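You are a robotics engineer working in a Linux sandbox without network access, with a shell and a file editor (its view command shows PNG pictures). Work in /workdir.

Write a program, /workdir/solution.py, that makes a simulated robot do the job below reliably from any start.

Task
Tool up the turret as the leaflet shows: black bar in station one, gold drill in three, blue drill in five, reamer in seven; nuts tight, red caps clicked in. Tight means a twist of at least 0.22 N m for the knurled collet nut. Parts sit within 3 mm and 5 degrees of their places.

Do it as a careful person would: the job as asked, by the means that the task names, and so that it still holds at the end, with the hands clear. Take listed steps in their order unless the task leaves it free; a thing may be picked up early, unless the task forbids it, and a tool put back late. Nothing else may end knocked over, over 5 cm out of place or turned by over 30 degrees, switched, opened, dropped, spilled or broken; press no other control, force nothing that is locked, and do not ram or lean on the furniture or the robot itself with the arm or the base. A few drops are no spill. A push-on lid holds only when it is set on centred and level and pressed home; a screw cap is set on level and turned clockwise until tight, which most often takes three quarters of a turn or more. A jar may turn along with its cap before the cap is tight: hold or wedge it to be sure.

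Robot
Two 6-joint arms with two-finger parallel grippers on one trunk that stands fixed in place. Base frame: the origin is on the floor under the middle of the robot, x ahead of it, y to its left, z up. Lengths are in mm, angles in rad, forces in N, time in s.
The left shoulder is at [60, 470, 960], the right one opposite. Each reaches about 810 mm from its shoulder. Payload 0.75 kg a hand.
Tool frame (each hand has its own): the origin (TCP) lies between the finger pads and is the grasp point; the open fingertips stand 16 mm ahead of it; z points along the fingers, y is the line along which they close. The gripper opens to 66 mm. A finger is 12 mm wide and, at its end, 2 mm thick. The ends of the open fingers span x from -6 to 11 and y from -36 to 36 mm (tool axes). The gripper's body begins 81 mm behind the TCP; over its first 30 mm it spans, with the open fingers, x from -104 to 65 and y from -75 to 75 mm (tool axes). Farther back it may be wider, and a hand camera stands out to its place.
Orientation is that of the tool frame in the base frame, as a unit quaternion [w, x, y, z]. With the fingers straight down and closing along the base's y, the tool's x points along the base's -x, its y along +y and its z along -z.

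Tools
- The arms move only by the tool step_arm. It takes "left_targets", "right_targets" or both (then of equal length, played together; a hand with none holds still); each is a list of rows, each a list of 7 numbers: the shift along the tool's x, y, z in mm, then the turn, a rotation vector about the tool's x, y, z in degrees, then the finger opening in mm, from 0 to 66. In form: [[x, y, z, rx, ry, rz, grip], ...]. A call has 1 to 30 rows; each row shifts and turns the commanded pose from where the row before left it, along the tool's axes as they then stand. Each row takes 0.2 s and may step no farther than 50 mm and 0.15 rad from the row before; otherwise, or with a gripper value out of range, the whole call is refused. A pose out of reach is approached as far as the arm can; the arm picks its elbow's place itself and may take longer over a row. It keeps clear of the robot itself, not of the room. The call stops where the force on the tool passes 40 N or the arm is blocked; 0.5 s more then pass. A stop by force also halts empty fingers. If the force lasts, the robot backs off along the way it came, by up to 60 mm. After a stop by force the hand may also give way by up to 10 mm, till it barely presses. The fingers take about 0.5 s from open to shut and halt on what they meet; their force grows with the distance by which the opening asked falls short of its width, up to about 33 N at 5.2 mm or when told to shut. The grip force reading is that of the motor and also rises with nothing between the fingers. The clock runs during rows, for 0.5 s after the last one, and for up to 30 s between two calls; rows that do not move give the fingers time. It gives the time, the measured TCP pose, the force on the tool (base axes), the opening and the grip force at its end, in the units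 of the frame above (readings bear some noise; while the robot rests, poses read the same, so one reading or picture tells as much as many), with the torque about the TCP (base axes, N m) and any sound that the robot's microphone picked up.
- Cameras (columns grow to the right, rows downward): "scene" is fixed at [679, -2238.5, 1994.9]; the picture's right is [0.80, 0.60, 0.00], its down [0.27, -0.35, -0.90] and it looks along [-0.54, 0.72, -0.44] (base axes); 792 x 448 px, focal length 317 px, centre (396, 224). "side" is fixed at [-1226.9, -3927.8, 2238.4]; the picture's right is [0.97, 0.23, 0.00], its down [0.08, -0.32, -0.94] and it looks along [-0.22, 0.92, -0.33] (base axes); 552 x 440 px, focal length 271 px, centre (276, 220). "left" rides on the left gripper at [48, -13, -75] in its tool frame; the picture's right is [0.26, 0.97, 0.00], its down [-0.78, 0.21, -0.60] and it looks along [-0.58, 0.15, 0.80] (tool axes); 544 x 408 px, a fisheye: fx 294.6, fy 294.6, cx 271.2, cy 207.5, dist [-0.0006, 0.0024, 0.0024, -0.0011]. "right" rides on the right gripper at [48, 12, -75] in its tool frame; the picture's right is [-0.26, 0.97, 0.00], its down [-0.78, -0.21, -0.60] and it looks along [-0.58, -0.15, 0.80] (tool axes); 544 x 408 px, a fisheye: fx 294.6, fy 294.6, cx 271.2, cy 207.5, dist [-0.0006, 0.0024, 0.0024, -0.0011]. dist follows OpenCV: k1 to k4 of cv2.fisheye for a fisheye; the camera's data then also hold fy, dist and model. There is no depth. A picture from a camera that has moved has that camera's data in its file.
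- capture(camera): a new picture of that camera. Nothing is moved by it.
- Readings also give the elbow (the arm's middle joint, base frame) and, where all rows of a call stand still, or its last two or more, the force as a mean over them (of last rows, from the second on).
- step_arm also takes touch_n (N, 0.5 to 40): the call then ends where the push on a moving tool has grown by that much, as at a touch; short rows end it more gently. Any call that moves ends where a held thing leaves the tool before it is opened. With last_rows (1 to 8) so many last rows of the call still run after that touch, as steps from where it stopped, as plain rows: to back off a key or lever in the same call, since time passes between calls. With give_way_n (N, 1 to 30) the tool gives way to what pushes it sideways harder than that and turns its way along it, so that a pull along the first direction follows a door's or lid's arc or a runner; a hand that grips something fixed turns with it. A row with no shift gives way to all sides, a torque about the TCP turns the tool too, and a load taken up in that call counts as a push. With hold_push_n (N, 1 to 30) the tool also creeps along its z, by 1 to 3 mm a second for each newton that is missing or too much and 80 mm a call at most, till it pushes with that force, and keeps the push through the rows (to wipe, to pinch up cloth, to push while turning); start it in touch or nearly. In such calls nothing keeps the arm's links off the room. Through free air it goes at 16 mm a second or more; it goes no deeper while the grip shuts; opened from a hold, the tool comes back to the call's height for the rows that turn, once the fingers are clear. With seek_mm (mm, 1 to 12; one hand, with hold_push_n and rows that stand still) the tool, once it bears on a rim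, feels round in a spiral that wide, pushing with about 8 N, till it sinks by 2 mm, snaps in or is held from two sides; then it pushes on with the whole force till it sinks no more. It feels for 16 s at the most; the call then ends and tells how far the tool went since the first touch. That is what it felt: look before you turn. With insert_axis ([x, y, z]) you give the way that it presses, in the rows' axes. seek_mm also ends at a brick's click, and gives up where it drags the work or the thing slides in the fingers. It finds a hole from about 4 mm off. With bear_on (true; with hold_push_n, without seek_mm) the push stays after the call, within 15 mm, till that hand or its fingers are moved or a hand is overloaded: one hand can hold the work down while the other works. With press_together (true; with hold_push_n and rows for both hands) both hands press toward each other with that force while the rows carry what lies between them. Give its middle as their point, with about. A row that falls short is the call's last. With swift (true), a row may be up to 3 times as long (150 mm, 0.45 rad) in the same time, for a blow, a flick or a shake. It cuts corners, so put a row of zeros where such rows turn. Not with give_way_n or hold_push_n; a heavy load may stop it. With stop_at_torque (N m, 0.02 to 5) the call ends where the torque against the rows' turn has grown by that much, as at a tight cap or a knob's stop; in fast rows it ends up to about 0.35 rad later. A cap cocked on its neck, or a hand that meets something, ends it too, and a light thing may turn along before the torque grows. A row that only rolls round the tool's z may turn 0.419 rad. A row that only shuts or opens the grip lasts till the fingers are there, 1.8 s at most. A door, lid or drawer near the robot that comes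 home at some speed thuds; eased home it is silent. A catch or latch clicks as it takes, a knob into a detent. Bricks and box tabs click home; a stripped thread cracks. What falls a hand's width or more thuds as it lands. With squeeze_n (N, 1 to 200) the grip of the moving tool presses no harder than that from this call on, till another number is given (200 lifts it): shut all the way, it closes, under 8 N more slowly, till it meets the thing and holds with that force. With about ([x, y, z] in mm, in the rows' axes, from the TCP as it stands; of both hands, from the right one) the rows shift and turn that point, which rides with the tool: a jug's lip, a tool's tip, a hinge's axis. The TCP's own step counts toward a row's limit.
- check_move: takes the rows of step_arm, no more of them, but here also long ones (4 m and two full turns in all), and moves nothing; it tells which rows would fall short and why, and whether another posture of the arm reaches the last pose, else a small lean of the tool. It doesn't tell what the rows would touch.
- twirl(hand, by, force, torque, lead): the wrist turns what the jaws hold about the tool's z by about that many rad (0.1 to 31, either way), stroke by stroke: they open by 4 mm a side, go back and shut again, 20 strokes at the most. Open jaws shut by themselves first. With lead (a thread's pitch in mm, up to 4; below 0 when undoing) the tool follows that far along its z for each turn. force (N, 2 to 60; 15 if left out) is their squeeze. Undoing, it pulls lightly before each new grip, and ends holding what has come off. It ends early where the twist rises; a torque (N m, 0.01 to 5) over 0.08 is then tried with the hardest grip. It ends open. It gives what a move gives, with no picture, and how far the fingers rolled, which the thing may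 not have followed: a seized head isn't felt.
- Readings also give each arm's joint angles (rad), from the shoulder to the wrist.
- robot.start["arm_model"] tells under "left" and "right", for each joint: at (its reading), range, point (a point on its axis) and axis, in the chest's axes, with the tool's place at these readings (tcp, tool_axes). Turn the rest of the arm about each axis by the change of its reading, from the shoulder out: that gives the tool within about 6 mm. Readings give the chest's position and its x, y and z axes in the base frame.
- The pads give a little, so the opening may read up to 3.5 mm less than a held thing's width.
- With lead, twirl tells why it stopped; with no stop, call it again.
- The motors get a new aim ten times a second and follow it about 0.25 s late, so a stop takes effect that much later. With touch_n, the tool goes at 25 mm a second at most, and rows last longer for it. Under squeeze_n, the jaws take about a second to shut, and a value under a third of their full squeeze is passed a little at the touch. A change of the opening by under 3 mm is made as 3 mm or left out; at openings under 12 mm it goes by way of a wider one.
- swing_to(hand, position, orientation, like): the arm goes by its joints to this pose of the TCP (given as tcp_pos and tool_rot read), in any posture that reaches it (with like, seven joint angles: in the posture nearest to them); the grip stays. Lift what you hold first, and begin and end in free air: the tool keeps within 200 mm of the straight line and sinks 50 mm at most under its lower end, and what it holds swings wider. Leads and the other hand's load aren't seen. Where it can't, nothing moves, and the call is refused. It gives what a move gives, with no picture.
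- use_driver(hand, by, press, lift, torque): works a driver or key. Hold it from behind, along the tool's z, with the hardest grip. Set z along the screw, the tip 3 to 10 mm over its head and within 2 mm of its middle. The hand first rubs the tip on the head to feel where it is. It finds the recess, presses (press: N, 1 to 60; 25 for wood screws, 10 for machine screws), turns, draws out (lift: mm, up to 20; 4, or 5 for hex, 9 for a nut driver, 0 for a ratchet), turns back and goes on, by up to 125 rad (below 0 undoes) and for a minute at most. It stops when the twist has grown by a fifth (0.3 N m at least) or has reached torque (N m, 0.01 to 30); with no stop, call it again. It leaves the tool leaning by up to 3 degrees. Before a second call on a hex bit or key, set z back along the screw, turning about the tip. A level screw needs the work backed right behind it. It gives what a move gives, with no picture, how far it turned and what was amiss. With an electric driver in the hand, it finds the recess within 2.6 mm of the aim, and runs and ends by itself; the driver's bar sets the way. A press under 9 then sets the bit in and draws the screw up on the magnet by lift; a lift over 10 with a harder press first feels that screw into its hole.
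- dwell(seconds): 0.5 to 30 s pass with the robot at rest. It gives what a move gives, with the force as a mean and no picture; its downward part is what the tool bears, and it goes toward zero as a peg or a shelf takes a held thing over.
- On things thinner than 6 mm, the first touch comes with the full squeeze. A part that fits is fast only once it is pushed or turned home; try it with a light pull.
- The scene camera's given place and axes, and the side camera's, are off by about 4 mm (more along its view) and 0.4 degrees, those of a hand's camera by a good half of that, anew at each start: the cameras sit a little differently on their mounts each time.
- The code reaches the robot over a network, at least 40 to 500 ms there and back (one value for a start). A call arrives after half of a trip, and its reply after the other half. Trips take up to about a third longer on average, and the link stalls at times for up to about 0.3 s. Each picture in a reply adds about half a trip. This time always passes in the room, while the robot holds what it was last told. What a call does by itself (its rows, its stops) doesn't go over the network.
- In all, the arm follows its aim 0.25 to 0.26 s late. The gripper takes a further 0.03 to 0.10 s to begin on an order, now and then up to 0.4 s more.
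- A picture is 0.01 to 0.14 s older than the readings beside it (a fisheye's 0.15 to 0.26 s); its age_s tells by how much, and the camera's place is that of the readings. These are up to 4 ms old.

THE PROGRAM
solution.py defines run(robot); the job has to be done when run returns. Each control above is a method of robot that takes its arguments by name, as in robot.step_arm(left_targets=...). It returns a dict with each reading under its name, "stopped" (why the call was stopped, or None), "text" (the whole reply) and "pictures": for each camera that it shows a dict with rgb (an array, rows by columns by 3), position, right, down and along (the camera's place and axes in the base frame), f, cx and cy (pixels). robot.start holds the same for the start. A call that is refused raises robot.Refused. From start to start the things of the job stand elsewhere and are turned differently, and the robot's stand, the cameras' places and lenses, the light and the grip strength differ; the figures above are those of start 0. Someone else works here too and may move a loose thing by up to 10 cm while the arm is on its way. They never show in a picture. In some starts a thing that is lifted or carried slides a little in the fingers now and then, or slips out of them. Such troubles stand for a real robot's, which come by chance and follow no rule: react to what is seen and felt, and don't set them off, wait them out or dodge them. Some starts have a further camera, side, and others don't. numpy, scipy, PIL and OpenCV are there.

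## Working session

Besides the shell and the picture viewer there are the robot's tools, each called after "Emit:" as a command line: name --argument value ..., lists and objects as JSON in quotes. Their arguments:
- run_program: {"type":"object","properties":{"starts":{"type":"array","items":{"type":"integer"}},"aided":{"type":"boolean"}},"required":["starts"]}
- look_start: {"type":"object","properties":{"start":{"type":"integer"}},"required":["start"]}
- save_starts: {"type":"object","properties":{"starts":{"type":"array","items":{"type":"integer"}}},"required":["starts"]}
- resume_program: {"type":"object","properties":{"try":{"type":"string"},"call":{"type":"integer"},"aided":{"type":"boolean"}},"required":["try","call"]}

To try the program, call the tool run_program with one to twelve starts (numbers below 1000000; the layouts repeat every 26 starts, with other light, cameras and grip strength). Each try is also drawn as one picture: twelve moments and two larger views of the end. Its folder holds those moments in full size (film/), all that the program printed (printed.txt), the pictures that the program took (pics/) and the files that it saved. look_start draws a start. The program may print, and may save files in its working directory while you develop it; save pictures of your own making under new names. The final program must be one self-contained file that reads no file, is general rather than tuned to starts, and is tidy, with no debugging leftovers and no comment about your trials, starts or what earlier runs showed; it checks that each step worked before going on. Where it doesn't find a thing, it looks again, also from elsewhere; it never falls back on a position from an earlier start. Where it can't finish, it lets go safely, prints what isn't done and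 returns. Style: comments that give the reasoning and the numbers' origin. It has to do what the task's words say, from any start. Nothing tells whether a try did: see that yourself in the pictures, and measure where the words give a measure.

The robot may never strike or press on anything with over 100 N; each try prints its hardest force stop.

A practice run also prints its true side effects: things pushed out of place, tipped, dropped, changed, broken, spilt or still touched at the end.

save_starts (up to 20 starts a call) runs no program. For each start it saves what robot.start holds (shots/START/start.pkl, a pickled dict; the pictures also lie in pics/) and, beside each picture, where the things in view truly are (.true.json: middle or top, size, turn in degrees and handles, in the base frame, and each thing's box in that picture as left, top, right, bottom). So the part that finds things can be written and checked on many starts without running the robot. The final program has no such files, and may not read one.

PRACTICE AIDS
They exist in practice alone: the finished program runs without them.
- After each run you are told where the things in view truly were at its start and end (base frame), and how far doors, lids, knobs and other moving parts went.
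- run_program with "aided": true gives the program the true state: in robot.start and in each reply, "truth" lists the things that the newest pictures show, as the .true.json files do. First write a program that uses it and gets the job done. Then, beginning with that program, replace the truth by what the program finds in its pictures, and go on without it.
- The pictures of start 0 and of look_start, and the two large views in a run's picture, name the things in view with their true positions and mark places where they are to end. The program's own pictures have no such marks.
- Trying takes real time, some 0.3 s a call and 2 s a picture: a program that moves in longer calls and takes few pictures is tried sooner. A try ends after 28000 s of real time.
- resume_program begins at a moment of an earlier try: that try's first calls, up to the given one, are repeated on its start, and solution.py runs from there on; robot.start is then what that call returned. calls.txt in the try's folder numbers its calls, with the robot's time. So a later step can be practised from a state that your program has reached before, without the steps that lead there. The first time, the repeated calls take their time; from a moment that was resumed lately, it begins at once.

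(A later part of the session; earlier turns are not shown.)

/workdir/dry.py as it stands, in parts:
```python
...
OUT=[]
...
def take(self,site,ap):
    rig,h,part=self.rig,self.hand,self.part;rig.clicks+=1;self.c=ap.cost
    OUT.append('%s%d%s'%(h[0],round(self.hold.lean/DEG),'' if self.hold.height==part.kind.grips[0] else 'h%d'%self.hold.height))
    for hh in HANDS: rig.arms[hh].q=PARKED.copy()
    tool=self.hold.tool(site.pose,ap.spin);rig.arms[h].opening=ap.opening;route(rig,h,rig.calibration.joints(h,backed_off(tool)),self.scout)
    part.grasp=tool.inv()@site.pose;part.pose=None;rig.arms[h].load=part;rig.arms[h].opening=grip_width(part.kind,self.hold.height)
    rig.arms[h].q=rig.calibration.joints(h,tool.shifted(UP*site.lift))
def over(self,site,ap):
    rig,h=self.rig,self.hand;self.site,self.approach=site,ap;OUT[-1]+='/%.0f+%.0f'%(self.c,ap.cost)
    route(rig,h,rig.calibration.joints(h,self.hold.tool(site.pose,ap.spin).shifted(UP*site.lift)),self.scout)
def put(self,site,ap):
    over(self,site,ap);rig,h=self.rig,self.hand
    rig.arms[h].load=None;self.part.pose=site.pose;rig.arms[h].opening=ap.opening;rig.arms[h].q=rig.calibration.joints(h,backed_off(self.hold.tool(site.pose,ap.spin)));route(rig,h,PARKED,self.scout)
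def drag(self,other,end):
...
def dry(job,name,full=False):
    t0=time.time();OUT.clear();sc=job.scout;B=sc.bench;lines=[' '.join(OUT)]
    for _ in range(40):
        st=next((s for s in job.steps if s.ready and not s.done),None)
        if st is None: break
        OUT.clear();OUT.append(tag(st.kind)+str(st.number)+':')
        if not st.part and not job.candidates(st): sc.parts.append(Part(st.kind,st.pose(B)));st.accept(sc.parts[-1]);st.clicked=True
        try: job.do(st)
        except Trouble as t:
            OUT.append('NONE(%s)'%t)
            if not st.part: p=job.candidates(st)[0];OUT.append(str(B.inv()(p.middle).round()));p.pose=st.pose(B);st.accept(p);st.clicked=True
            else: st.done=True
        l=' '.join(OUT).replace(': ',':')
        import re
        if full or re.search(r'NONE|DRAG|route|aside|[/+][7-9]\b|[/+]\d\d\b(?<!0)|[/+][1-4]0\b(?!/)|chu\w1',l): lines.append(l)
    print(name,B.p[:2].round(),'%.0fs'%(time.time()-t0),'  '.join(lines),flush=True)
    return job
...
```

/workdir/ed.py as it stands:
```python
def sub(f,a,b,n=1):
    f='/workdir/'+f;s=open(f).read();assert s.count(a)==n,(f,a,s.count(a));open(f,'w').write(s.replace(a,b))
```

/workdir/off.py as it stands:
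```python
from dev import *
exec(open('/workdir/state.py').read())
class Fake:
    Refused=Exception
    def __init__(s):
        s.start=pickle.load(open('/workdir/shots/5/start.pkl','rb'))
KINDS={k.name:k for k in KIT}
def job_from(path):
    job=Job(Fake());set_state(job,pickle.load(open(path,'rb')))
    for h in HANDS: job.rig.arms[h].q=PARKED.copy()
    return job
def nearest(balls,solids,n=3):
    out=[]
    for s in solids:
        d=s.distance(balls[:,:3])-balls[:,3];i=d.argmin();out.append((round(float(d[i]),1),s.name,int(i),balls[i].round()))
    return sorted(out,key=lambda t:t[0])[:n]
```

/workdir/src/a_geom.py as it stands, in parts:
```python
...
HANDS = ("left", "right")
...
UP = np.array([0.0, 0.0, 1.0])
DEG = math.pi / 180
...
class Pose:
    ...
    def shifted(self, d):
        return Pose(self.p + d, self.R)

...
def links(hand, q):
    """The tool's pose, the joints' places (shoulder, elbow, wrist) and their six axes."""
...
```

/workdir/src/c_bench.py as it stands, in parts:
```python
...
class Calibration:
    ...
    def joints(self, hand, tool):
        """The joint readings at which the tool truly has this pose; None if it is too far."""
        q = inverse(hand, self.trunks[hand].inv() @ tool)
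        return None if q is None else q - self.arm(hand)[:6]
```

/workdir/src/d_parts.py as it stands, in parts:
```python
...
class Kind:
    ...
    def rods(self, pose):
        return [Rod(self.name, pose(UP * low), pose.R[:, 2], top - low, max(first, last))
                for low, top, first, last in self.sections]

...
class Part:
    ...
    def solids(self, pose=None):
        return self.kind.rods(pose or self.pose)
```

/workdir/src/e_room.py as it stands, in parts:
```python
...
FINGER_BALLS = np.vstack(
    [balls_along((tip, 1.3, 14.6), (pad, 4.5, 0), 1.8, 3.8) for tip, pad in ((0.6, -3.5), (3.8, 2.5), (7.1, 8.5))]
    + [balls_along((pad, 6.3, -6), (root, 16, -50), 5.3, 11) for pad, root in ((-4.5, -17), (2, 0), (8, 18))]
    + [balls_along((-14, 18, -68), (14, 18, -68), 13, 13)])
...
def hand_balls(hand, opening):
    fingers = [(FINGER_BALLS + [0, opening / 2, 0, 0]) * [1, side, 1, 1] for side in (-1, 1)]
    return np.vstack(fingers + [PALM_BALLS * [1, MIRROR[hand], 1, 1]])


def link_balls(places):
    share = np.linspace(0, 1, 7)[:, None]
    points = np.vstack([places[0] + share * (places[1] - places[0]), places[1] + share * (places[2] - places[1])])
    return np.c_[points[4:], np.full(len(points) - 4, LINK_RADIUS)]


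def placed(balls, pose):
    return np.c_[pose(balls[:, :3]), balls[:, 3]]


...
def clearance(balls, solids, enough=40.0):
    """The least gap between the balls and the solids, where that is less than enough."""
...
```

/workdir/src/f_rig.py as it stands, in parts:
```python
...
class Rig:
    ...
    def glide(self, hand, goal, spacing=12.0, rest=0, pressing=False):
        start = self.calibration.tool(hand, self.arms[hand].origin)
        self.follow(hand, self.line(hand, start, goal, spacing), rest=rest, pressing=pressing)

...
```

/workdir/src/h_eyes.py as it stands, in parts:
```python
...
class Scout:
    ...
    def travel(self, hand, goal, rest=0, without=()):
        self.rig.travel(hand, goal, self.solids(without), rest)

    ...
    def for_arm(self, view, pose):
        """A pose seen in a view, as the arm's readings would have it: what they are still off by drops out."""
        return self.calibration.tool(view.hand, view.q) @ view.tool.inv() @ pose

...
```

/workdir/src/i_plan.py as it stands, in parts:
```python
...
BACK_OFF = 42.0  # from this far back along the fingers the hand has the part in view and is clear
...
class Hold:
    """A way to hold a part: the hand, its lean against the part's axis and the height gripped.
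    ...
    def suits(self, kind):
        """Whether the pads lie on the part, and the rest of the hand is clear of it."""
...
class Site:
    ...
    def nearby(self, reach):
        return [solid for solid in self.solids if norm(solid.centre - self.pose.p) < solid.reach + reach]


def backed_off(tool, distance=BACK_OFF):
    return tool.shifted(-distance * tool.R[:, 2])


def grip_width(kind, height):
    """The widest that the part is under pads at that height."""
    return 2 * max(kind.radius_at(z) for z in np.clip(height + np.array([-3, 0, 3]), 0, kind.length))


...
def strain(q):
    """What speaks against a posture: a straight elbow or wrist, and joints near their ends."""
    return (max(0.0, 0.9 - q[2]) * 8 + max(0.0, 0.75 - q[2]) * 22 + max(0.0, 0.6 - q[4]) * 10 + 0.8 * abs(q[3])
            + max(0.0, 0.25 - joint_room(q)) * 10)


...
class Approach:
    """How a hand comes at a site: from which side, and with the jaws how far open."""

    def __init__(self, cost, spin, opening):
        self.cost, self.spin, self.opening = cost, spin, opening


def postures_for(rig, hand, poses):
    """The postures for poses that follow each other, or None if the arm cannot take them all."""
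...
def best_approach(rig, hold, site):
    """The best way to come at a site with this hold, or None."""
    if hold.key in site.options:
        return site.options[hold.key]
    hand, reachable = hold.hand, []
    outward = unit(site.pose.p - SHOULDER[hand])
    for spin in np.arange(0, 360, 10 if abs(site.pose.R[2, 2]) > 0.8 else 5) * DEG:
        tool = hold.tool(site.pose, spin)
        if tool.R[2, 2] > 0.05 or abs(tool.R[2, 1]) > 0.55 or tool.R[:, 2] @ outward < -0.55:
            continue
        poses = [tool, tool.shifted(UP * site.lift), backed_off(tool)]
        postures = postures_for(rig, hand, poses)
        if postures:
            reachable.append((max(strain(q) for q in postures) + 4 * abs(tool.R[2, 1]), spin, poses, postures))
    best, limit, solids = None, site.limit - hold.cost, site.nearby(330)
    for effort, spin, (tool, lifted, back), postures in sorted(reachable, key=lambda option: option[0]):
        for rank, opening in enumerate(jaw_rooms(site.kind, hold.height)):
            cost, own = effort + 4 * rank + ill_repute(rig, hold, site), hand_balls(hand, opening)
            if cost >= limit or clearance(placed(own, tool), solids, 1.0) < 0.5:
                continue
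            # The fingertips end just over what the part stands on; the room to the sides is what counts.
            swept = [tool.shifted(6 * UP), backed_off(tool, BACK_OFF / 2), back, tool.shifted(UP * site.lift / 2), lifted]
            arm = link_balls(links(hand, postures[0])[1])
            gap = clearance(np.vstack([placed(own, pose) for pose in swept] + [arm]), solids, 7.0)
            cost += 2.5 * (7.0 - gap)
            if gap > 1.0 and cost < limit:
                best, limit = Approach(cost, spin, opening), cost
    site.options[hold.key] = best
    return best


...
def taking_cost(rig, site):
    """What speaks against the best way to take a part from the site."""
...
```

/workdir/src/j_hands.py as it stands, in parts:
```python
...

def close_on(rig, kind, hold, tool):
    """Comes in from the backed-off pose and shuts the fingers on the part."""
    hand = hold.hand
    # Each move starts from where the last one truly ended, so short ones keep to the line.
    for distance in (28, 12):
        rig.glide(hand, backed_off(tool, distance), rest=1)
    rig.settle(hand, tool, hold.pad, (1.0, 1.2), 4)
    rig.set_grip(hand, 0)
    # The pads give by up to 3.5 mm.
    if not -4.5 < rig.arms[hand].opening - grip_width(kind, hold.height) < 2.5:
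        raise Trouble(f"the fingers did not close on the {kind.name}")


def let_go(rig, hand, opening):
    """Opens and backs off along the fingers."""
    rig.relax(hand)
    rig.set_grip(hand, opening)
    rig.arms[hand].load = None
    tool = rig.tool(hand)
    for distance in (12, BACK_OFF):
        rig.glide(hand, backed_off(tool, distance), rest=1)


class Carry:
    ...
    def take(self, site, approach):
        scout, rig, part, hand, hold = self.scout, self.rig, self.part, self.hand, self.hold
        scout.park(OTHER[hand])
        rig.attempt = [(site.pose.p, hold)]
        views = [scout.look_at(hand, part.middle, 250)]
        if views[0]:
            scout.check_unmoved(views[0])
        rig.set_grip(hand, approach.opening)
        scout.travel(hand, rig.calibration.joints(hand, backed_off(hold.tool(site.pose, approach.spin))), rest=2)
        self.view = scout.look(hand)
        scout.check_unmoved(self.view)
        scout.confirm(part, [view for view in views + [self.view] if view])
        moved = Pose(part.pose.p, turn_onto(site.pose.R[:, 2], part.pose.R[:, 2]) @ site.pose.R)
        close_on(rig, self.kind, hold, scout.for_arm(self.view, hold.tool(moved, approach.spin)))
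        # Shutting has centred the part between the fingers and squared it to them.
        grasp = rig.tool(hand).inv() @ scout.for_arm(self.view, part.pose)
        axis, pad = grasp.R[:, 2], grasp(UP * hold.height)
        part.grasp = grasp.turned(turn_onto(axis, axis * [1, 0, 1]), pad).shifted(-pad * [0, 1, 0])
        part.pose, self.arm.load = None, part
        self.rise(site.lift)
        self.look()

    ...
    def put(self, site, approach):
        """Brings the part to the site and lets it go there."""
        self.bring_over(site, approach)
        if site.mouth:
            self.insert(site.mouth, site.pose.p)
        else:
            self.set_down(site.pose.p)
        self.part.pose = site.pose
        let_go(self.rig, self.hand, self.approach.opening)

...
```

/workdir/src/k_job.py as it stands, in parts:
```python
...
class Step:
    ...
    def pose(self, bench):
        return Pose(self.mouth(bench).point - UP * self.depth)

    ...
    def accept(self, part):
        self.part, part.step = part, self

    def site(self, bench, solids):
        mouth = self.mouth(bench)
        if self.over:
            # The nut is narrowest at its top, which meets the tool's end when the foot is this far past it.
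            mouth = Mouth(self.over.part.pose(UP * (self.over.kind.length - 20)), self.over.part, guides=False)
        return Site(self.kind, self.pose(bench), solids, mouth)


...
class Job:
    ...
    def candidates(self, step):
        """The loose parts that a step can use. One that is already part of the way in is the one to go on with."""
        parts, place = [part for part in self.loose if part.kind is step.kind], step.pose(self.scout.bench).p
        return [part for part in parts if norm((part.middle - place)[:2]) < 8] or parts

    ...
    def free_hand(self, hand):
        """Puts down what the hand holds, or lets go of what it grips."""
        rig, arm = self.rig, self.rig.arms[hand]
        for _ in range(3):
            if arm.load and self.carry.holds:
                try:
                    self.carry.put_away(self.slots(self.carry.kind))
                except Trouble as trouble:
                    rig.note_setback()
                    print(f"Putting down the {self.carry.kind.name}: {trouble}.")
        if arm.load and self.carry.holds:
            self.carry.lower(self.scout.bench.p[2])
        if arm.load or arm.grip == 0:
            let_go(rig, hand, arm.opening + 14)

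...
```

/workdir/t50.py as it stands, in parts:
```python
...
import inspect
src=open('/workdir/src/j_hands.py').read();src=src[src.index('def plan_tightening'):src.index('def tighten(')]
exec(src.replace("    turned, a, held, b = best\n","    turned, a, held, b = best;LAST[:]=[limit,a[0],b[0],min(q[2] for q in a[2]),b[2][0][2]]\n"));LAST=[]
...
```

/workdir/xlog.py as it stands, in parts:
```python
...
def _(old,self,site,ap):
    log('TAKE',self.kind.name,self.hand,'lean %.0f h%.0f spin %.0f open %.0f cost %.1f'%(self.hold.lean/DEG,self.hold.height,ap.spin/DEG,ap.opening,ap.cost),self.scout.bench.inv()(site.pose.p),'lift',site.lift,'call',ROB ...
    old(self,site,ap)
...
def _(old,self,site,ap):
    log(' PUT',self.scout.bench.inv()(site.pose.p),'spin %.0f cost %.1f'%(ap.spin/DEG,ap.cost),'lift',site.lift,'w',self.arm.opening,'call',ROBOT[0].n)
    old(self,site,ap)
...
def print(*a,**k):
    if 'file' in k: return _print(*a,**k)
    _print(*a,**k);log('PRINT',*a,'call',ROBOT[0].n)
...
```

```bash
cd /workdir; ulimit -v 3000000; cat > t72.py <<'EOF'
from why import *
def why2(rig,site,top=6,extra=8,leans=range(-90,100,5),step=2.5):
    out=[];solids=site.nearby(330)
    for hand in HANDS:
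      for lean in leans:
        for height in site.kind.grips[:3]:
          hold=Hold(hand,lean*DEG,height)
          if not hold.suits(site.kind): continue
          own=hand_balls(hand,grip_width(site.kind,height)+extra)
          for spin in np.arange(0,360,step)*DEG:
            tool=hold.tool(site.pose,spin)
            P=postures_for(rig,hand,[tool,tool.shifted(UP*site.lift)])
            if not P: continue
            swept=[tool.shifted(6*UP),tool.shifted(UP*site.lift/2),tool.shifted(UP*site.lift)]
            b=np.vstack([placed(own,p) for p in swept]+[link_balls(links(hand,P[0])[1])])
            g=min(clearance(b,solids,10),clearance(placed(own,tool),solids,10)+.5)
            out.append((g,hand,lean,height,round(spin/DEG,1),round(float(min(q[2] for q in P)),2),round(float(max(map(strain,P))),1),np.vstack([b,placed(own,tool)]),len(own)))
    out.sort(key=lambda o:o[6]+2.5*(7-min(o[0],7))+100*(o[0]<0))
    for o in out[:top]:
        n=nearest(o[7],solids,1)[0];print('    gap %.1f'%o[0],o[1:7],n[1],'ball',n[2]%o[8],n[3],'pose',n[2]//o[8])
job=job_from('runs/057_start133/state_13.pkl');sc=job.scout;B=sc.bench;rig=job.rig
for k in (12,14,16):
    st=job.steps[k];print(st)
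    p=job.candidates(st)[0]
    s=st.site(B,sc.solids([p]));print('cost',taking_cost(rig,s),s.lift)
    why2(rig,s)
    p.pose=st.pose(B);st.accept(p);st.done=True
print(len(FINGER_BALLS));print(hand_balls('left',40)[2*len(FINGER_BALLS):].round())
EOF
python3 t72.py
```

```text
the boring holder of station 5
cost inf 62.0
    gap 7.0 ('left', 50, 67, np.float64(335.0), 0.79, 3.4) reamer ball 7 [544.  71. 935.  33.] pose 4
    gap 6.8 ('left', 50, 67, np.float64(337.5), 0.77, 3.4) reamer ball 94 [594.  90. 895.  18.] pose 0
    gap 7.1 ('left', -45, 67, np.float64(157.5), 0.66, 5.0) reamer ball 89 [594.  90. 897.  18.] pose 0
    gap 8.2 ('left', 45, 67, np.float64(332.5), 0.64, 5.7) reamer ball 7 [555.  71. 945.  33.] pose 4
    gap 10.0 ('left', 45, 67, np.float64(335.0), 0.61, 6.6) reamer ball 7 [553.  67. 945.  33.] pose 4
    gap 9.7 ('left', 45, 54, np.float64(337.5), 0.61, 7.1) reamer ball 7 [551.  63. 932.  33.] pose 4
the reducing sleeve of station 5
cost inf 52.0
    gap 6.2 ('left', -45, 42, np.float64(152.5), 0.7, 3.4) collet nut ball 5 [519. 103. 867.  23.] pose 4
    gap 6.0 ('left', 50, 42, np.float64(332.5), 0.8, 2.9) boring holder ball 22 [642.   3. 843.   2.] pose 3
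    gap 6.0 ('left', 50, 42, np.float64(335.0), 0.78, 2.9) boring holder ball 22 [642.   3. 843.   2.] pose 3
    gap 6.0 ('left', 50, 42, np.float64(337.5), 0.76, 2.9) boring holder ball 22 [643.   2. 843.   2.] pose 3
    gap 6.4 ('left', -45, 42, np.float64(155.0), 0.68, 4.3) boring holder ball 10 [660.  39. 843.   2.] pose 3
    gap 6.4 ('left', -45, 42, np.float64(157.5), 0.65, 5.3) boring holder ball 10 [659.  40. 843.   2.] pose 3
the blue drill of station 5
cost 5.386390780595082 62.0
    gap 7.9 ('left', -50, 68, np.float64(152.5), 0.8, 1.9) reamer ball 98 [591.  86. 926.  18.] pose 3
    gap 8.7 ('left', 50, 68, np.float64(322.5), 0.78, 2.0) reamer ball 116 [562.  73. 897.  18.] pose 3
    gap 10.0 ('left', 50, 68, np.float64(325.0), 0.77, 2.1) reamer ball 116 [560.  69. 897.  18.] pose 3
    gap 10.0 ('left', 50, 68, np.float64(327.5), 0.77, 2.1) reamer ball 105 [601.  89. 931.  18.] pose 3
    gap 10.0 ('left', 50, 68, np.float64(330.0), 0.75, 2.2) reamer ball 105 [598.  86. 931.  18.] pose 3
    gap 10.0 ('left', 50, 68, np.float64(332.5), 0.74, 2.2) reamer ball 105 [595.  84. 931.  18.] pose 3
40
[[ -10.   66.  -86.   18.]
 [ -10.   54.  -86.   18.]
 [ -10.   42.  -86.   18.]
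 [ -10.   30.  -86.   18.]
 [ -10.   18.  -86.   18.]
 [ -10.    6.  -86.   18.]
 [ -10.   -6.  -86.   18.]
 [ -10.  -18.  -86.   18.]
 [ -10.  -30.  -86.   18.]
 [ -10.  -42.  -86.   18.]
 [ -10.  -54.  -86.   18.]
 [ -10.  -66.  -86.   18.]
 [  10.   66.  -86.   18.]
 [  10.   54.  -86.   18.]
 [  10.   42.  -86.   18.]
 [  10.   30.  -86.   18.]
 [  10.   18.  -86.   18.]
 [  10.    6.  -86.   18.]
 [  10.   -6.  -86.   18.]
 [  10.  -18.  -86.   18.]
 [  10.  -30.  -86.   18.]
 [  10.  -42.  -86.   18.]
 [  10.  -54.  -86.   18.]
 [  10.  -66.  -86.   18.]
 [  30.  -11.  -85.   16.]
 [  40.  -12.  -84.   17.]
 [  51.  -13.  -82.   18.]
 [ -28.   -0.  -94.   20.]
 [ -28.   -0. -107.   22.]
 [ -28.   -0. -120.   24.]
 [ -60.   12. -122.   22.]
 [ -76.   12. -117.   22.]
 [ -92.   12. -112.   23.]
 [ -60.  -12. -122.   22.]
 [ -76.  -12. -117.   22.]
 [ -92.  -12. -112.   23.]
 [   0.   -0. -118.   29.]
 [   0.   -0. -145.   33.]
 [   0.   -0. -173.   36.]
 [   0.   -0. -200.   40.]]
```

```bash
cd /workdir; ulimit -v 3000000; cat > e1.py <<'EOF'
from ed import sub
sub('src/i_plan.py','''def backed_off(tool, distance=BACK_OFF):
    return tool.shifted(-distance * tool.R[:, 2])''','''def backed_off(tool, distance=BACK_OFF, steep=False):
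    """The tool drawn back along the fingers or, if steep, straight up."""
    return tool.shifted(distance * (UP if steep else -tool.R[:, 2]))''')
sub('src/i_plan.py','''    """How a hand comes at a site: from which side, and with the jaws how far open."""

    def __init__(self, cost, spin, opening):
        self.cost, self.spin, self.opening = cost, spin, opening''','''    """How a hand comes at a site: from which side, and with the jaws how far open.

    With something close behind the hand, it comes and goes steeply, not along the fingers.
    """

    def __init__(self, cost, spin, opening, steep):
        self.cost, self.spin, self.opening, self.steep = cost, spin, opening, steep''')
sub('src/i_plan.py','''np.arange(0, 360, 10 if abs(site.pose.R[2, 2]) > 0.8 else 5) * DEG:''','''np.arange(0, 360, 5 if site.mouth or abs(site.pose.R[2, 2]) < 0.8 else 10) * DEG:''')
sub('src/i_plan.py','''        poses = [tool, tool.shifted(UP * site.lift), backed_off(tool)]
        postures = postures_for(rig, hand, poses)
        if postures:
            reachable.append((max(strain(q) for q in postures) + 4 * abs(tool.R[2, 1]), spin, poses, postures))
    best, limit, solids = None, site.limit - hold.cost, site.nearby(330)
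    for effort, spin, (tool, lifted, back), postures in sorted(reachable, key=lambda option: option[0]):
''','''        for steep in (False, True):
            postures = postures_for(rig, hand, [tool, tool.shifted(UP * site.lift), backed_off(tool, steep=steep)])
            if not postures:
                break
            reachable.append((max(map(strain, postures)) + 4 * abs(tool.R[2, 1]) + 3 * steep, spin, steep, tool, postures[0]))
    best, limit, solids = None, site.limit - hold.cost, site.nearby(330)
    for effort, spin, steep, tool, q in sorted(reachable, key=lambda option: option[0]):
''')
sub('src/i_plan.py','''            swept = [tool.shifted(6 * UP), backed_off(tool, BACK_OFF / 2), back, tool.shifted(UP * site.lift / 2), lifted]
            arm = link_balls(links(hand, postures[0])[1])
            gap = clearance(np.vstack([placed(own, pose) for pose in swept] + [arm]), solids, 7.0)
            cost += 2.5 * (7.0 - gap)
            if gap > 1.0 and cost < limit:
                best, limit = Approach(cost, spin, opening), cost''','''            rising = [placed(own, tool.shifted(UP * up)) for up in (6, site.lift / 2, site.lift)]
            leaving = [placed(own, backed_off(tool, distance, steep)) for distance in (BACK_OFF / 2, BACK_OFF)]
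            gap = clearance(np.vstack(rising + leaving + [link_balls(links(hand, q)[1])]), solids, 7.0)
            cost += 2.5 * (7.0 - gap)
            if gap > 1.0 and cost < limit and not (steep and clearance(np.vstack(leaving), site.kind.rods(site.pose)) < 1):
                best, limit = Approach(cost, spin, opening, steep), cost''')
sub('src/j_hands.py','''def close_on(rig, kind, hold, tool):''','''def close_on(rig, kind, hold, tool, steep=False):''')
sub('src/j_hands.py','''    for distance in (28, 12):
        rig.glide(hand, backed_off(tool, distance), rest=1)''','''    for distance in (28, 12):
        rig.glide(hand, backed_off(tool, distance, steep), rest=1)''')
sub('src/j_hands.py','''def let_go(rig, hand, opening):
    """Opens and backs off along the fingers."""''','''def let_go(rig, hand, opening, steep=False):
    """Opens and backs off."""''')
sub('src/j_hands.py','''    for distance in (12, BACK_OFF):
        rig.glide(hand, backed_off(tool, distance), rest=1)''','''    for distance in (12, 26, BACK_OFF) if steep else (12, BACK_OFF):
        rig.glide(hand, backed_off(tool, distance, steep), rest=1)''')
sub('src/j_hands.py','''        rig.attempt = [(site.pose.p, hold)]
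        views''','''        rig.attempt, self.approach = [(site.pose.p, hold)], approach
        views''')
sub('src/j_hands.py','''        scout.travel(hand, rig.calibration.joints(hand, backed_off(hold.tool(site.pose, approach.spin))), rest=2)
''','''        ready = backed_off(hold.tool(site.pose, approach.spin), steep=approach.steep)
        scout.travel(hand, rig.calibration.joints(hand, ready), rest=2)
''')
sub('src/j_hands.py','''scout.for_arm(self.view, hold.tool(moved, approach.spin)))''','''scout.for_arm(self.view, hold.tool(moved, approach.spin)), approach.steep)''')
sub('src/j_hands.py','''        let_go(self.rig, self.hand, self.approach.opening)''','''        let_go(self.rig, self.hand, self.approach.opening, self.approach.steep)''')
sub('src/k_job.py','''            let_go(rig, hand, arm.opening + 14)''','''            let_go(rig, hand, arm.opening + 14, bool(self.carry and self.carry.approach and self.carry.approach.steep))''')
sub('dry.py','''backed_off(tool)),self.scout)''','''backed_off(tool,steep=ap.steep)),self.scout)''')
sub('dry.py','''backed_off(self.hold.tool(site.pose,ap.spin)))''','''backed_off(self.hold.tool(site.pose,ap.spin),steep=ap.steep))''')
sub('dry.py','''OUT[-1]+='/%.0f+%.0f'%(self.c,ap.cost)''','''OUT[-1]+='/%.0f+%.0f'%(self.c,ap.cost)+'^'*ap.steep''')
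sub('dry.py','''self.c=ap.cost
''','''self.c=ap.cost;OUT.append('v') if ap.steep else None
''')
sub('dry.py','''r'NONE|DRAG|''','''r'NONE|\\^|:v | v |DRAG|''')
sub('xlog.py',"""open %.0f cost %.1f'%(self.hold.lean/DEG,self.hold.height,ap.spin/DEG,ap.opening,ap.cost),""","""open %.0f cost %.1f'%(self.hold.lean/DEG,self.hold.height,ap.spin/DEG,ap.opening,ap.cost)+' STEEP'*ap.steep,""")
sub('xlog.py',"""'spin %.0f cost %.1f'%(ap.spin/DEG,ap.cost),""","""'spin %.0f cost %.1f'%(ap.spin/DEG,ap.cost)+' STEEP'*ap.steep,""")
EOF
python3 e1.py; (timeout 550 python3 dry.py runs/057_start133/state_13.pkl 3 3:1 3:2 0 1 2 4 5 6 7 8 9 > /tmp/d1.txt 2>&1 &  timeout 550 python3 dry.py 10 11 12 13 14 15 16 17 18 19 20 21 22 23 24 25 > /tmp/d2.txt 2>&1; wait); cat /tmp/d1.txt /tmp/d2.txt | cut -c1-330
```

```text
runs/057_start133/state_13.pkl [567.  22.] 17s   borh5:l50h67/0+6^  reds5:r30/0+0 l50/1+6^
3 [545.  20.] 31s   borh5:l50h67/0+6^  reds5:r30/0+0 l50/1+6^  reds1:v r50/9+1
3:1 [545.  20.] 33s   borh5:l50h67/0+6^  reds5:r30/0+0 l50/1+6^  reds1:v r50/9+1
3:2 [545.  20.] 32s   borh5:l50h67/0+7^  reds5:r30/0+0 l50/1+6^  reds1:v r50/9+1
0 [445. -80.] 15s 
1 [445.  20.] 16s 
2 [ 495. -130.] 43s   rear7:[aside coln l20h23/7+0 ] r30/0+0  coln3:v r40h23/5+1 RUN:r240
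4 [445. -80.] 17s 
5 [495.  20.] 38s   redc8:r20/8+0 r30/0+0  borh5:l40/0+4^  blud5:r50/1+4^
6 [445.  20.] 18s 
7 [495.  70.] 68s   sprc3:r40/1+1 DRAG(sprc 137,-174>200,-237 by gold)/1+1 r40/3+1  rear7:r30/0+0 l50/1+5 DRAG(reds 152,-53>212,50 by gold)/1+1 [aside gold l30/0+0 ] r60/1+6
8 [445. 120.] 34s   borh5:[aside reds l30/2+0 ] l20/0+0
9 [495.  20.] 20s   redc2:r50/1+5 DRAG(reds 165,-58>203,-202 by blud)/1+1 l30/0+0  borh5:l40/0+4^  reds5:r50/2+5^  blud5:r50/1+4^
10 [495.  20.] 45s   rear7:r30/0+0 l40/0+2 DRAG(reds 142,32>142,92 by blud)/0+0 r50/1+2  gold3:[aside blud r30/0+0 ] r30/0+0  borh5:l40/1+4^  blud5:r50/1+4^
11 [445.  20.] 10s   redc4:r40/7+1
12 [495. -80.] 13s 
13 [495.  20.] 50s   colh3:NONE(there is no way to fetch it) [ 81. 133.  22.]  borh5:l40/0+4^  reds5:r50/2+5^  blud5:r50/1+4^
14 [495. -80.] 28s 
15 [445. 120.] 22s 
16 [445. -30.] 9s   borh5:l40/1+4^
17 [495. -80.] 15s   colh3:r50/8+1
18 [495.  20.] 16s   borh5:l40/0+4^  blud5:r50/1+4^
19 [495. -30.] 20s   coln3:[aside borh l30/0+0 ] l50h23/5+4 RUN:r180
20 [495. -30.] 11s 
21 [445.  20.] 19s 
22 [495. -30.] 55s   borh5:l50h67/0+6^
23 [495. -30.] 24s   borh5:r40/3+3^
24 [495.  20.] 50s   borh5:l40h67/5+3^  blud5:r50/1+4^
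25 [495. -30.] 15s   sprc7:v r40/6+0
```

```bash
cd /workdir; ulimit -v 3000000; python3 why.py 13,81,133; grep -n "PRINT\|STOCK\|^TAKE collet h\|^DO the collet h" runs/057_start143/log.txt | cut -c1-200; cat t20.py | head -30
```

```text
13 [495.  20. 740.] collet holder [ 81. 133.  22.] [-0.84  0.43  0.34] leaflet [230.   0.   0.] 0.0
    cost inf lift 47.0
    gap 2.5 ('left', -60, 19, 185, np.float64(0.64), np.float64(6.0)) turret ball 44 pose 5
    gap 1.5 ('left', -55, 8, 185, np.float64(0.75), np.float64(2.8)) turret ball 45 pose 5
    gap 0.5 ('left', -55, 19, 185, np.float64(0.86), np.float64(1.3)) turret ball 44 pose 5
    gap -0.2 ('left', -60, 19, 190, np.float64(0.66), np.float64(5.3)) holder rack ball 83 pose 5
    gap -1.0 ('left', -55, 8, 190, np.float64(0.77), np.float64(2.8)) holder rack ball 83 pose 5
    1369 reachable
2:STOCK missing [] odd [('collet holder', array([ 80., 133.,  22.]), 70)] call 61
52:DO the collet holder of station 7 7 f 0
53:TAKE collet holder left lean 20 h65 spin 90 open 48 cost 0.0 [144.9 253.2  -0.6] lift 22.0 call 208 t 353.2
62:DO the collet holder of station 3 3 f 0
63:TAKE collet holder left lean 90 h65 spin 350 open 40 cost 5.4 [ 50.  151.3   8.9] lift 52.0 call 247 t 407.4
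70:TAKE collet holder left lean 40 h65 spin 210 open 48 cost 0.4 [-20.  250.   43.6] lift 22.0 call 280 t 457.2
157:PRINT At the collet nut of station 3: a collet nut has been moved. call 690
159:STOCK missing [] odd [] call 728
282:PRINT The turret is tooled up. call 1334
from dev import *
class FakeRig:
    def __init__(s,O): s.calibration=Calibration(); s.calibration.put_bench(O)
def layout(n):
    T={}
    for f in glob.glob(f'shots/{n}/pics/*.true.json'):
        d=json.load(open(f))
        for t in (d if isinstance(d,list) else d.get('things',d)): T[(t['name'],tuple(t['centre']))]=t
    T=list(T.values())
    d=[t for t in T if t['name']=='twist drill'][0]['centre']
    O=np.array([round((d[0]-60)/5)*5,round((d[1]+192.5)/10)*10,740.])
    parts=[]
    for t in T:
        k=KN.get(t['name'])
        if k is None: continue
        c=np.array(t['centre'])
        if t['tilt']<4: parts.append(Part(k,Pose([c[0],c[1],t['foot_top_z'][0]])))
        else:
            R=about_z((t['yaw']-90)*DEG)@about_y(t['tilt']*DEG)
            parts.append(Part(k,Pose(c-R[:,2]*k.length/2,R)))
    for k,s in zip(TOOLS,TOOL_SLOTS):
        if not any(p.kind is k for p in parts): parts.append(Part(k,Pose(O+s)))
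    lf=[t for t in T if t['name']=='leaflet']
    if lf:
        a=(lf[0]['yaw']+90)*DEG;c=np.array(lf[0]['centre'])-O;c[2]=0
        lf=Pose(c-96.5*flat(a),about_z(a))
    else: lf=Pose([230.,0,0])
    return O,parts,lf
if __name__=='__main__':
  for n in map(int,sys.argv[1:]):
```

```bash
cd /workdir; grep -n -B14 "does not come up" runs/057_start147/log.txt | cut -c1-420 | head -70
```

```text
53-TAKE collet holder left lean 40 h65 spin 60 open 48 cost 1.3 [138.6 162.8  -0.1] lift 27.0 call 210 t 319.9
54-  confirm v [48, 49] [1, 1] a0.69 c1.00 d [ 0.2 -0.1 -0.2] T[-0.7  0.3  0.5] t0/0 y-175
55-  look v50 a0.65 n192 dfoot [ 1.4 -0.9  0.6] dax 1.4 corr [0.  0.2 0. ] T[-0.8  0.3  0.5] t0/1 y-176
56- PUT [ 0.  83.  25.5] spin 280 cost 0.5 lift 62.0 w 30.8 call 227
57-  look v51 a0.64 n193 dfoot [-0.9  2.2  0.2] dax 2.3 corr [0.2 0.3 0.1] T[ 0.4  0.1 -0. ] t0/1 y150
58-   feel_down True -0.9,1.6,10.4(0) -0.2,1.3,10.9(-4) 1.2,0.6,11.3(-8) 3.5,-0.6,12.5(-13) 2.5,0.4,8.5(-13) 0.8,1.6,4.2(1) 1.5,0.3,4.4(-3) 2.2,-0.4,4.8(-5) 0.4,1.1,-0.2(-3) 0.6,0.8,-0.3(-2) 1.6,0.1,0.0(-5) 0.8,-0.9,-1.4(-6) -0.3,-1.0,-3.4(-0) -0.0,-1.4,-3.9(-2) -0.8,-1.0,-6.6(-2) F [ 0.3  0.  -0.2] lead [0. 0. 0.] call 246
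59-   lower None -0.8,-1.0,29.9(0) -0.1,-1.4,19.9(-0) -0.1,-1.0,13.0(-3) 0.4,-1.8,2.2(1) 0.5,-2.3,1.6(-2) 0.5,-2.7,1.5(-5) F [-7.8  8.1  5.5] lead [-0.1  0.6 -5.2] call 251
60- AT the collet holder of station 7 v [52] a0.68 c1.00 n213 [-0.7  0.7 25.9] home True T[0.5 0.1 0.4] t0/1 y147 t 381.7
61-STATE 5 call 256 t 381.7
62-DO the collet holder of station 3 3 f 0
63-TAKE collet holder right lean 50 h65 spin 100 open 48 cost 8.1 [135.3  88.5  -0.2] lift 22.0 call 256 t 381.7
64-  confirm v [53, 54] [1, 1] a0.67 c1.00 d [-0.2  0.2 -0.1] T[-0.1  0.3  0.5] t0/0 y158
65-      !! 272 stopped in row 1 (right hand): the force on the tool passed its limit at 40 N (the readings are from after the stop); the commanded pose is now the measured one None
66-      !! 275 stopped in row 2 (right hand): the force on the tool passed its limit at 40 N (the readings are from after the stop); the commanded pose is now the measured one None
67:PRINT At the collet holder of station 3: the collet holder does not come up. call 277
68-      !! 278 stopped in row 1 (right hand): the force on the tool passed its limit at 40 N (the readings are from after the stop); the commanded pose is now the measured one None
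69-      !! 281 stopped in row 1 (right hand): the force on the tool passed its limit at 40 N (the readings are from after the stop); the commanded pose is now the measured one None
70-      !! 285 stopped in row 1 (right hand): the force on the tool passed its limit at 40 N (the readings are from after the stop); the commanded pose is now the measured one None
71-      !! 287 stopped in row 2 (right hand): the force on the tool passed its limit at 40 N (the readings are from after the stop); the commanded pose is now the measured one None
72-      !! 289 stopped in row 1 (right hand): the force on the tool passed its limit at 40 N (the readings are from after the stop); the commanded pose is now the measured one None
73:PRINT Putting down the collet holder: the collet holder does not come up. call 291
74-      !! 295 stopped in row 2 (right hand): the force on the tool passed its limit at 40 N (the readings are from after the stop); the commanded pose is now the measured one None
75-      !! 301 stopped in row 1 (right hand): the force on the tool passed its limit at 40 N (the readings are from after the stop); the commanded pose is now the measured one None
76-PRINT Putting down the collet holder: the right arm was stopped in row 1 (right hand): the force on the tool passed its limit at 40 N (the readings are from after the stop); the commanded pose is now the measured one. call 301
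77-      !! 305 stopped in row 1 (right hand): the force on the tool passed its limit at 40 N (the readings are from after the stop); the commanded pose is now the measured one None
78-      !! 309 stopped in row 2 (right hand): the force on the tool passed its limit at 40 N (the readings are from after the stop); the commanded pose is now the measured one None
79-      !! 310 stopped in row 3 (right hand): the force on the tool passed its limit at 40 N (the readings are from after the stop); the commanded pose is now the measured one None
80-      !! 311 stopped in row 4 (right hand): the force on the tool passed its limit at 40 N (the readings are from after the stop); the commanded pose is now the measured one None
81-      !! 312 stopped in row 4 (right hand): the force on the tool passed its limit at 40 N (the readings are from after the stop); the commanded pose is now the measured one None
82-      !! 313 stopped in row 4 (right hand): the force on the tool passed its limit at 40 N (the readings are from after the stop); the commanded pose is now the measured one None
83-      !! 314 stopped in row 4 (right hand): the force on the tool passed its limit at 40 N (the readings are from after the stop); the commanded pose is now the measured one None
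84-      !! 317 stopped in row 2 (right hand): the force on the tool passed its limit at 40 N (the readings are from after the stop); the commanded pose is now the measured one None
85:PRINT Putting down the collet holder: the collet holder does not come up. call 318
```

```bash
cd /workdir; grep -n -B9 "does not come up" runs/057_start148/log.txt | cut -c1-420 | head -30;  grep -n "PRINT" runs/057_start155/log.txt | cut -c1-200; grep -n -B9 "does not come up" runs/057_start155/log.txt | cut -c1-420 | head -40
```

```text
188-TAKE boring holder left lean 30 h54 spin 30 open 62 cost 0.3 [-92.4 164.7  -0.2] lift 22.0 call 890 t 1369.2
189-  confirm v [98, 99] [1, 0] a0.77 c1.00 d [-0.1 -0.1  0.1] T[-0.4  0.4  0.1] t0/0 y81
190-  look v100 a0.70 n156 dfoot [0.1 0.3 0.6] dax 0.6 corr [ 0.3 -0.4  0.3] T[-0.7 -0.1 -0.5] t0/0 y81
191- PUT [83.  -0.  25.5] spin 330 cost 4.6 lift 62.0 w 45.2 call 905
192-      !! 908 stopped in row 2 (left hand): the force on the tool passed its limit at 40 N (the readings are from after the stop); the commanded pose is now the measured one None
193-  look v101 a0.73 n155 dfoot [ 1.1 -0.4 -0.6] dax 1.0 corr [0.2 0.1 0.4] T[-0.9  0.1  0.2] t1/1 y-143
194-   feel_down True -0.9,1.2,7.8(0) -0.7,1.4,8.7(-3) 0.1,0.1,11.6(-9) 0.6,-0.5,12.1(-14) 3.1,-2.8,13.3(-19) -1.0,1.4,-1.5(-4) -1.1,1.6,-1.4(-3) -1.3,1.6,-1.2(-5) 0.8,-1.0,4.7(-14) 1.6,-2.2,2.3(-14) 1.1,-0.3,-5.0(5) F [ 14.6 -13.6  -5.2] lead [0. 0. 0.] call 921
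195-   lower None 1.1,-0.3,31.5(0) 1.4,-0.5,28.7(-7) 2.7,-1.1,23.3(-12) 4.1,-1.6,17.0(-4) 4.9,-2.4,16.1(-9) 5.6,-3.0,15.7(-16) 7.3,-4.4,14.5(-18) 7.7,-4.3,14.3(-20) F [-13.6  14.4  14.2] lead [ -2.3   2.3 -20.4] call 928
196-      !! 934 stopped in row 1 (left hand): the force on the tool passed its limit at 40 N (the readings are from after the stop); the commanded pose is now the measured one None
197:PRINT At the boring holder of station 5: the boring holder does not come up. call 940
198-      !! 942 stopped in row 1 (left hand): the force on the tool passed its limit at 40 N (the readings are from after the stop); the commanded pose is now the measured one None
199-      !! 946 stopped in row 1 (left hand): the force on the tool passed its limit at 40 N (the readings are from after the stop); the commanded pose is now the measured one None
200-      !! 953 stopped in row 1 (left hand): the force on the tool passed its limit at 40 N (the readings are from after the stop); the commanded pose is now the measured one None
201:PRINT Putting down the boring holder: the boring holder does not come up. call 954
71:PRINT At the collet holder of station 3: the collet holder does not come up. call 297
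74:PRINT Putting down the collet holder: the collet holder does not come up. call 311
75:PRINT Putting down the collet holder: the collet holder does not come up. call 322
151:PRINT At the gold drill of station 3: the gold drill does not go in. call 666
166:PRINT Putting down the gold drill: the gold drill does not go in. call 747
222:PRINT At the collet nut of station 3: the right arm was stopped in row 7 (right hand): the held thing left the tool; the commanded pose is now the measured one. call 1048
281:PRINT At the boring holder of station 1: the left arm was stopped in row 2 (left hand): the held thing left the tool; the commanded pose is now the measured one. call 1419
286:PRINT At the boring holder of station 1: there is no way to fetch it. call 1460
291:PRINT At the boring holder of station 1: there is no way to fetch it. call 1498
296:PRINT At the boring holder of station 1: there is no way to fetch it. call 1536
323:PRINT At the boring holder of station 1: there is no way to fetch it. call 1660
327:PRINT Not done: the boring holder of station 1; the reducing sleeve of station 1; the black bar of station 1. call 1713
62-DO the collet holder of station 3 3 f 0
63-TAKE collet holder left lean 50 h65 spin 230 open 48 cost 0.4 [-25.4 389.9  -0.1] lift 22.0 call 248 t 402.2
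64-  confirm v [53, 54] [1, 0] a0.71 c1.00 d [ 0.6 -0.1 -0.6] T[-0.3  0.2  0.9] t0/0 y-132
65-  look v55(free) a0.63 n198 dfoot [-0.2  0.   0.8] dax 0.5 corr [0. 0. 0.] T[-0.3  0.1  0.2] t0/0 y-132
66- PUT [  0.  -83.   25.5] spin 290 cost 3.1 lift 62.0 w 31.1 call 262
67-  look v56 a0.68 n193 dfoot [-0.8  0.6 -0.8] dax 0.5 corr [-0.   0.1  0.5] T[ 0.2 -0.4  0.2] t1/0 y61
68-   feel_down True -2.5,1.5,17.1(0) -0.8,-1.1,13.4(-1) 0.2,-2.7,13.9(-5) 0.8,-0.6,7.7(-3) 0.9,-0.9,6.3(-1) 1.1,-1.2,5.7(-2) -0.1,0.4,0.1(1) -0.1,0.6,-0.2(-2) -0.1,1.0,-3.1(-2) -0.1,0.8,-8.3(3) F [-18.   17.2  -0.6] lead [0. 0. 0.] call 276
69-   lower None -0.1,0.8,28.2(0) 0.1,0.3,19.0(-1) 0.3,-0.3,11.2(-2) 1.1,-2.6,8.0(-7) 1.2,-2.9,7.9(-10) 1.1,-3.3,7.7(-13) 1.3,-3.9,7.5(-15) 1.6,-4.2,7.3(-18) 1.5,-4.4,7.0(-21) F [-13.8  17.9  14.1] lead [ -1.3   2.1 -20.9] call 284
70-      !! 294 stopped in row 1 (left hand): the force on the tool passed its limit at 40 N (the readings are from after the stop); the commanded pose is now the measured one None
71:PRINT At the collet holder of station 3: the collet holder does not come up. call 297
72-      !! 299 stopped in row 1 (left hand): the force on the tool passed its limit at 40 N (the readings are from after the stop); the commanded pose is now the measured one None
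73-      !! 309 stopped in row 1 (left hand): the force on the tool passed its limit at 40 N (the readings are from after the stop); the commanded pose is now the measured one None
74:PRINT Putting down the collet holder: the collet holder does not come up. call 311
75:PRINT Putting down the collet holder: the collet holder does not come up. call 322
```

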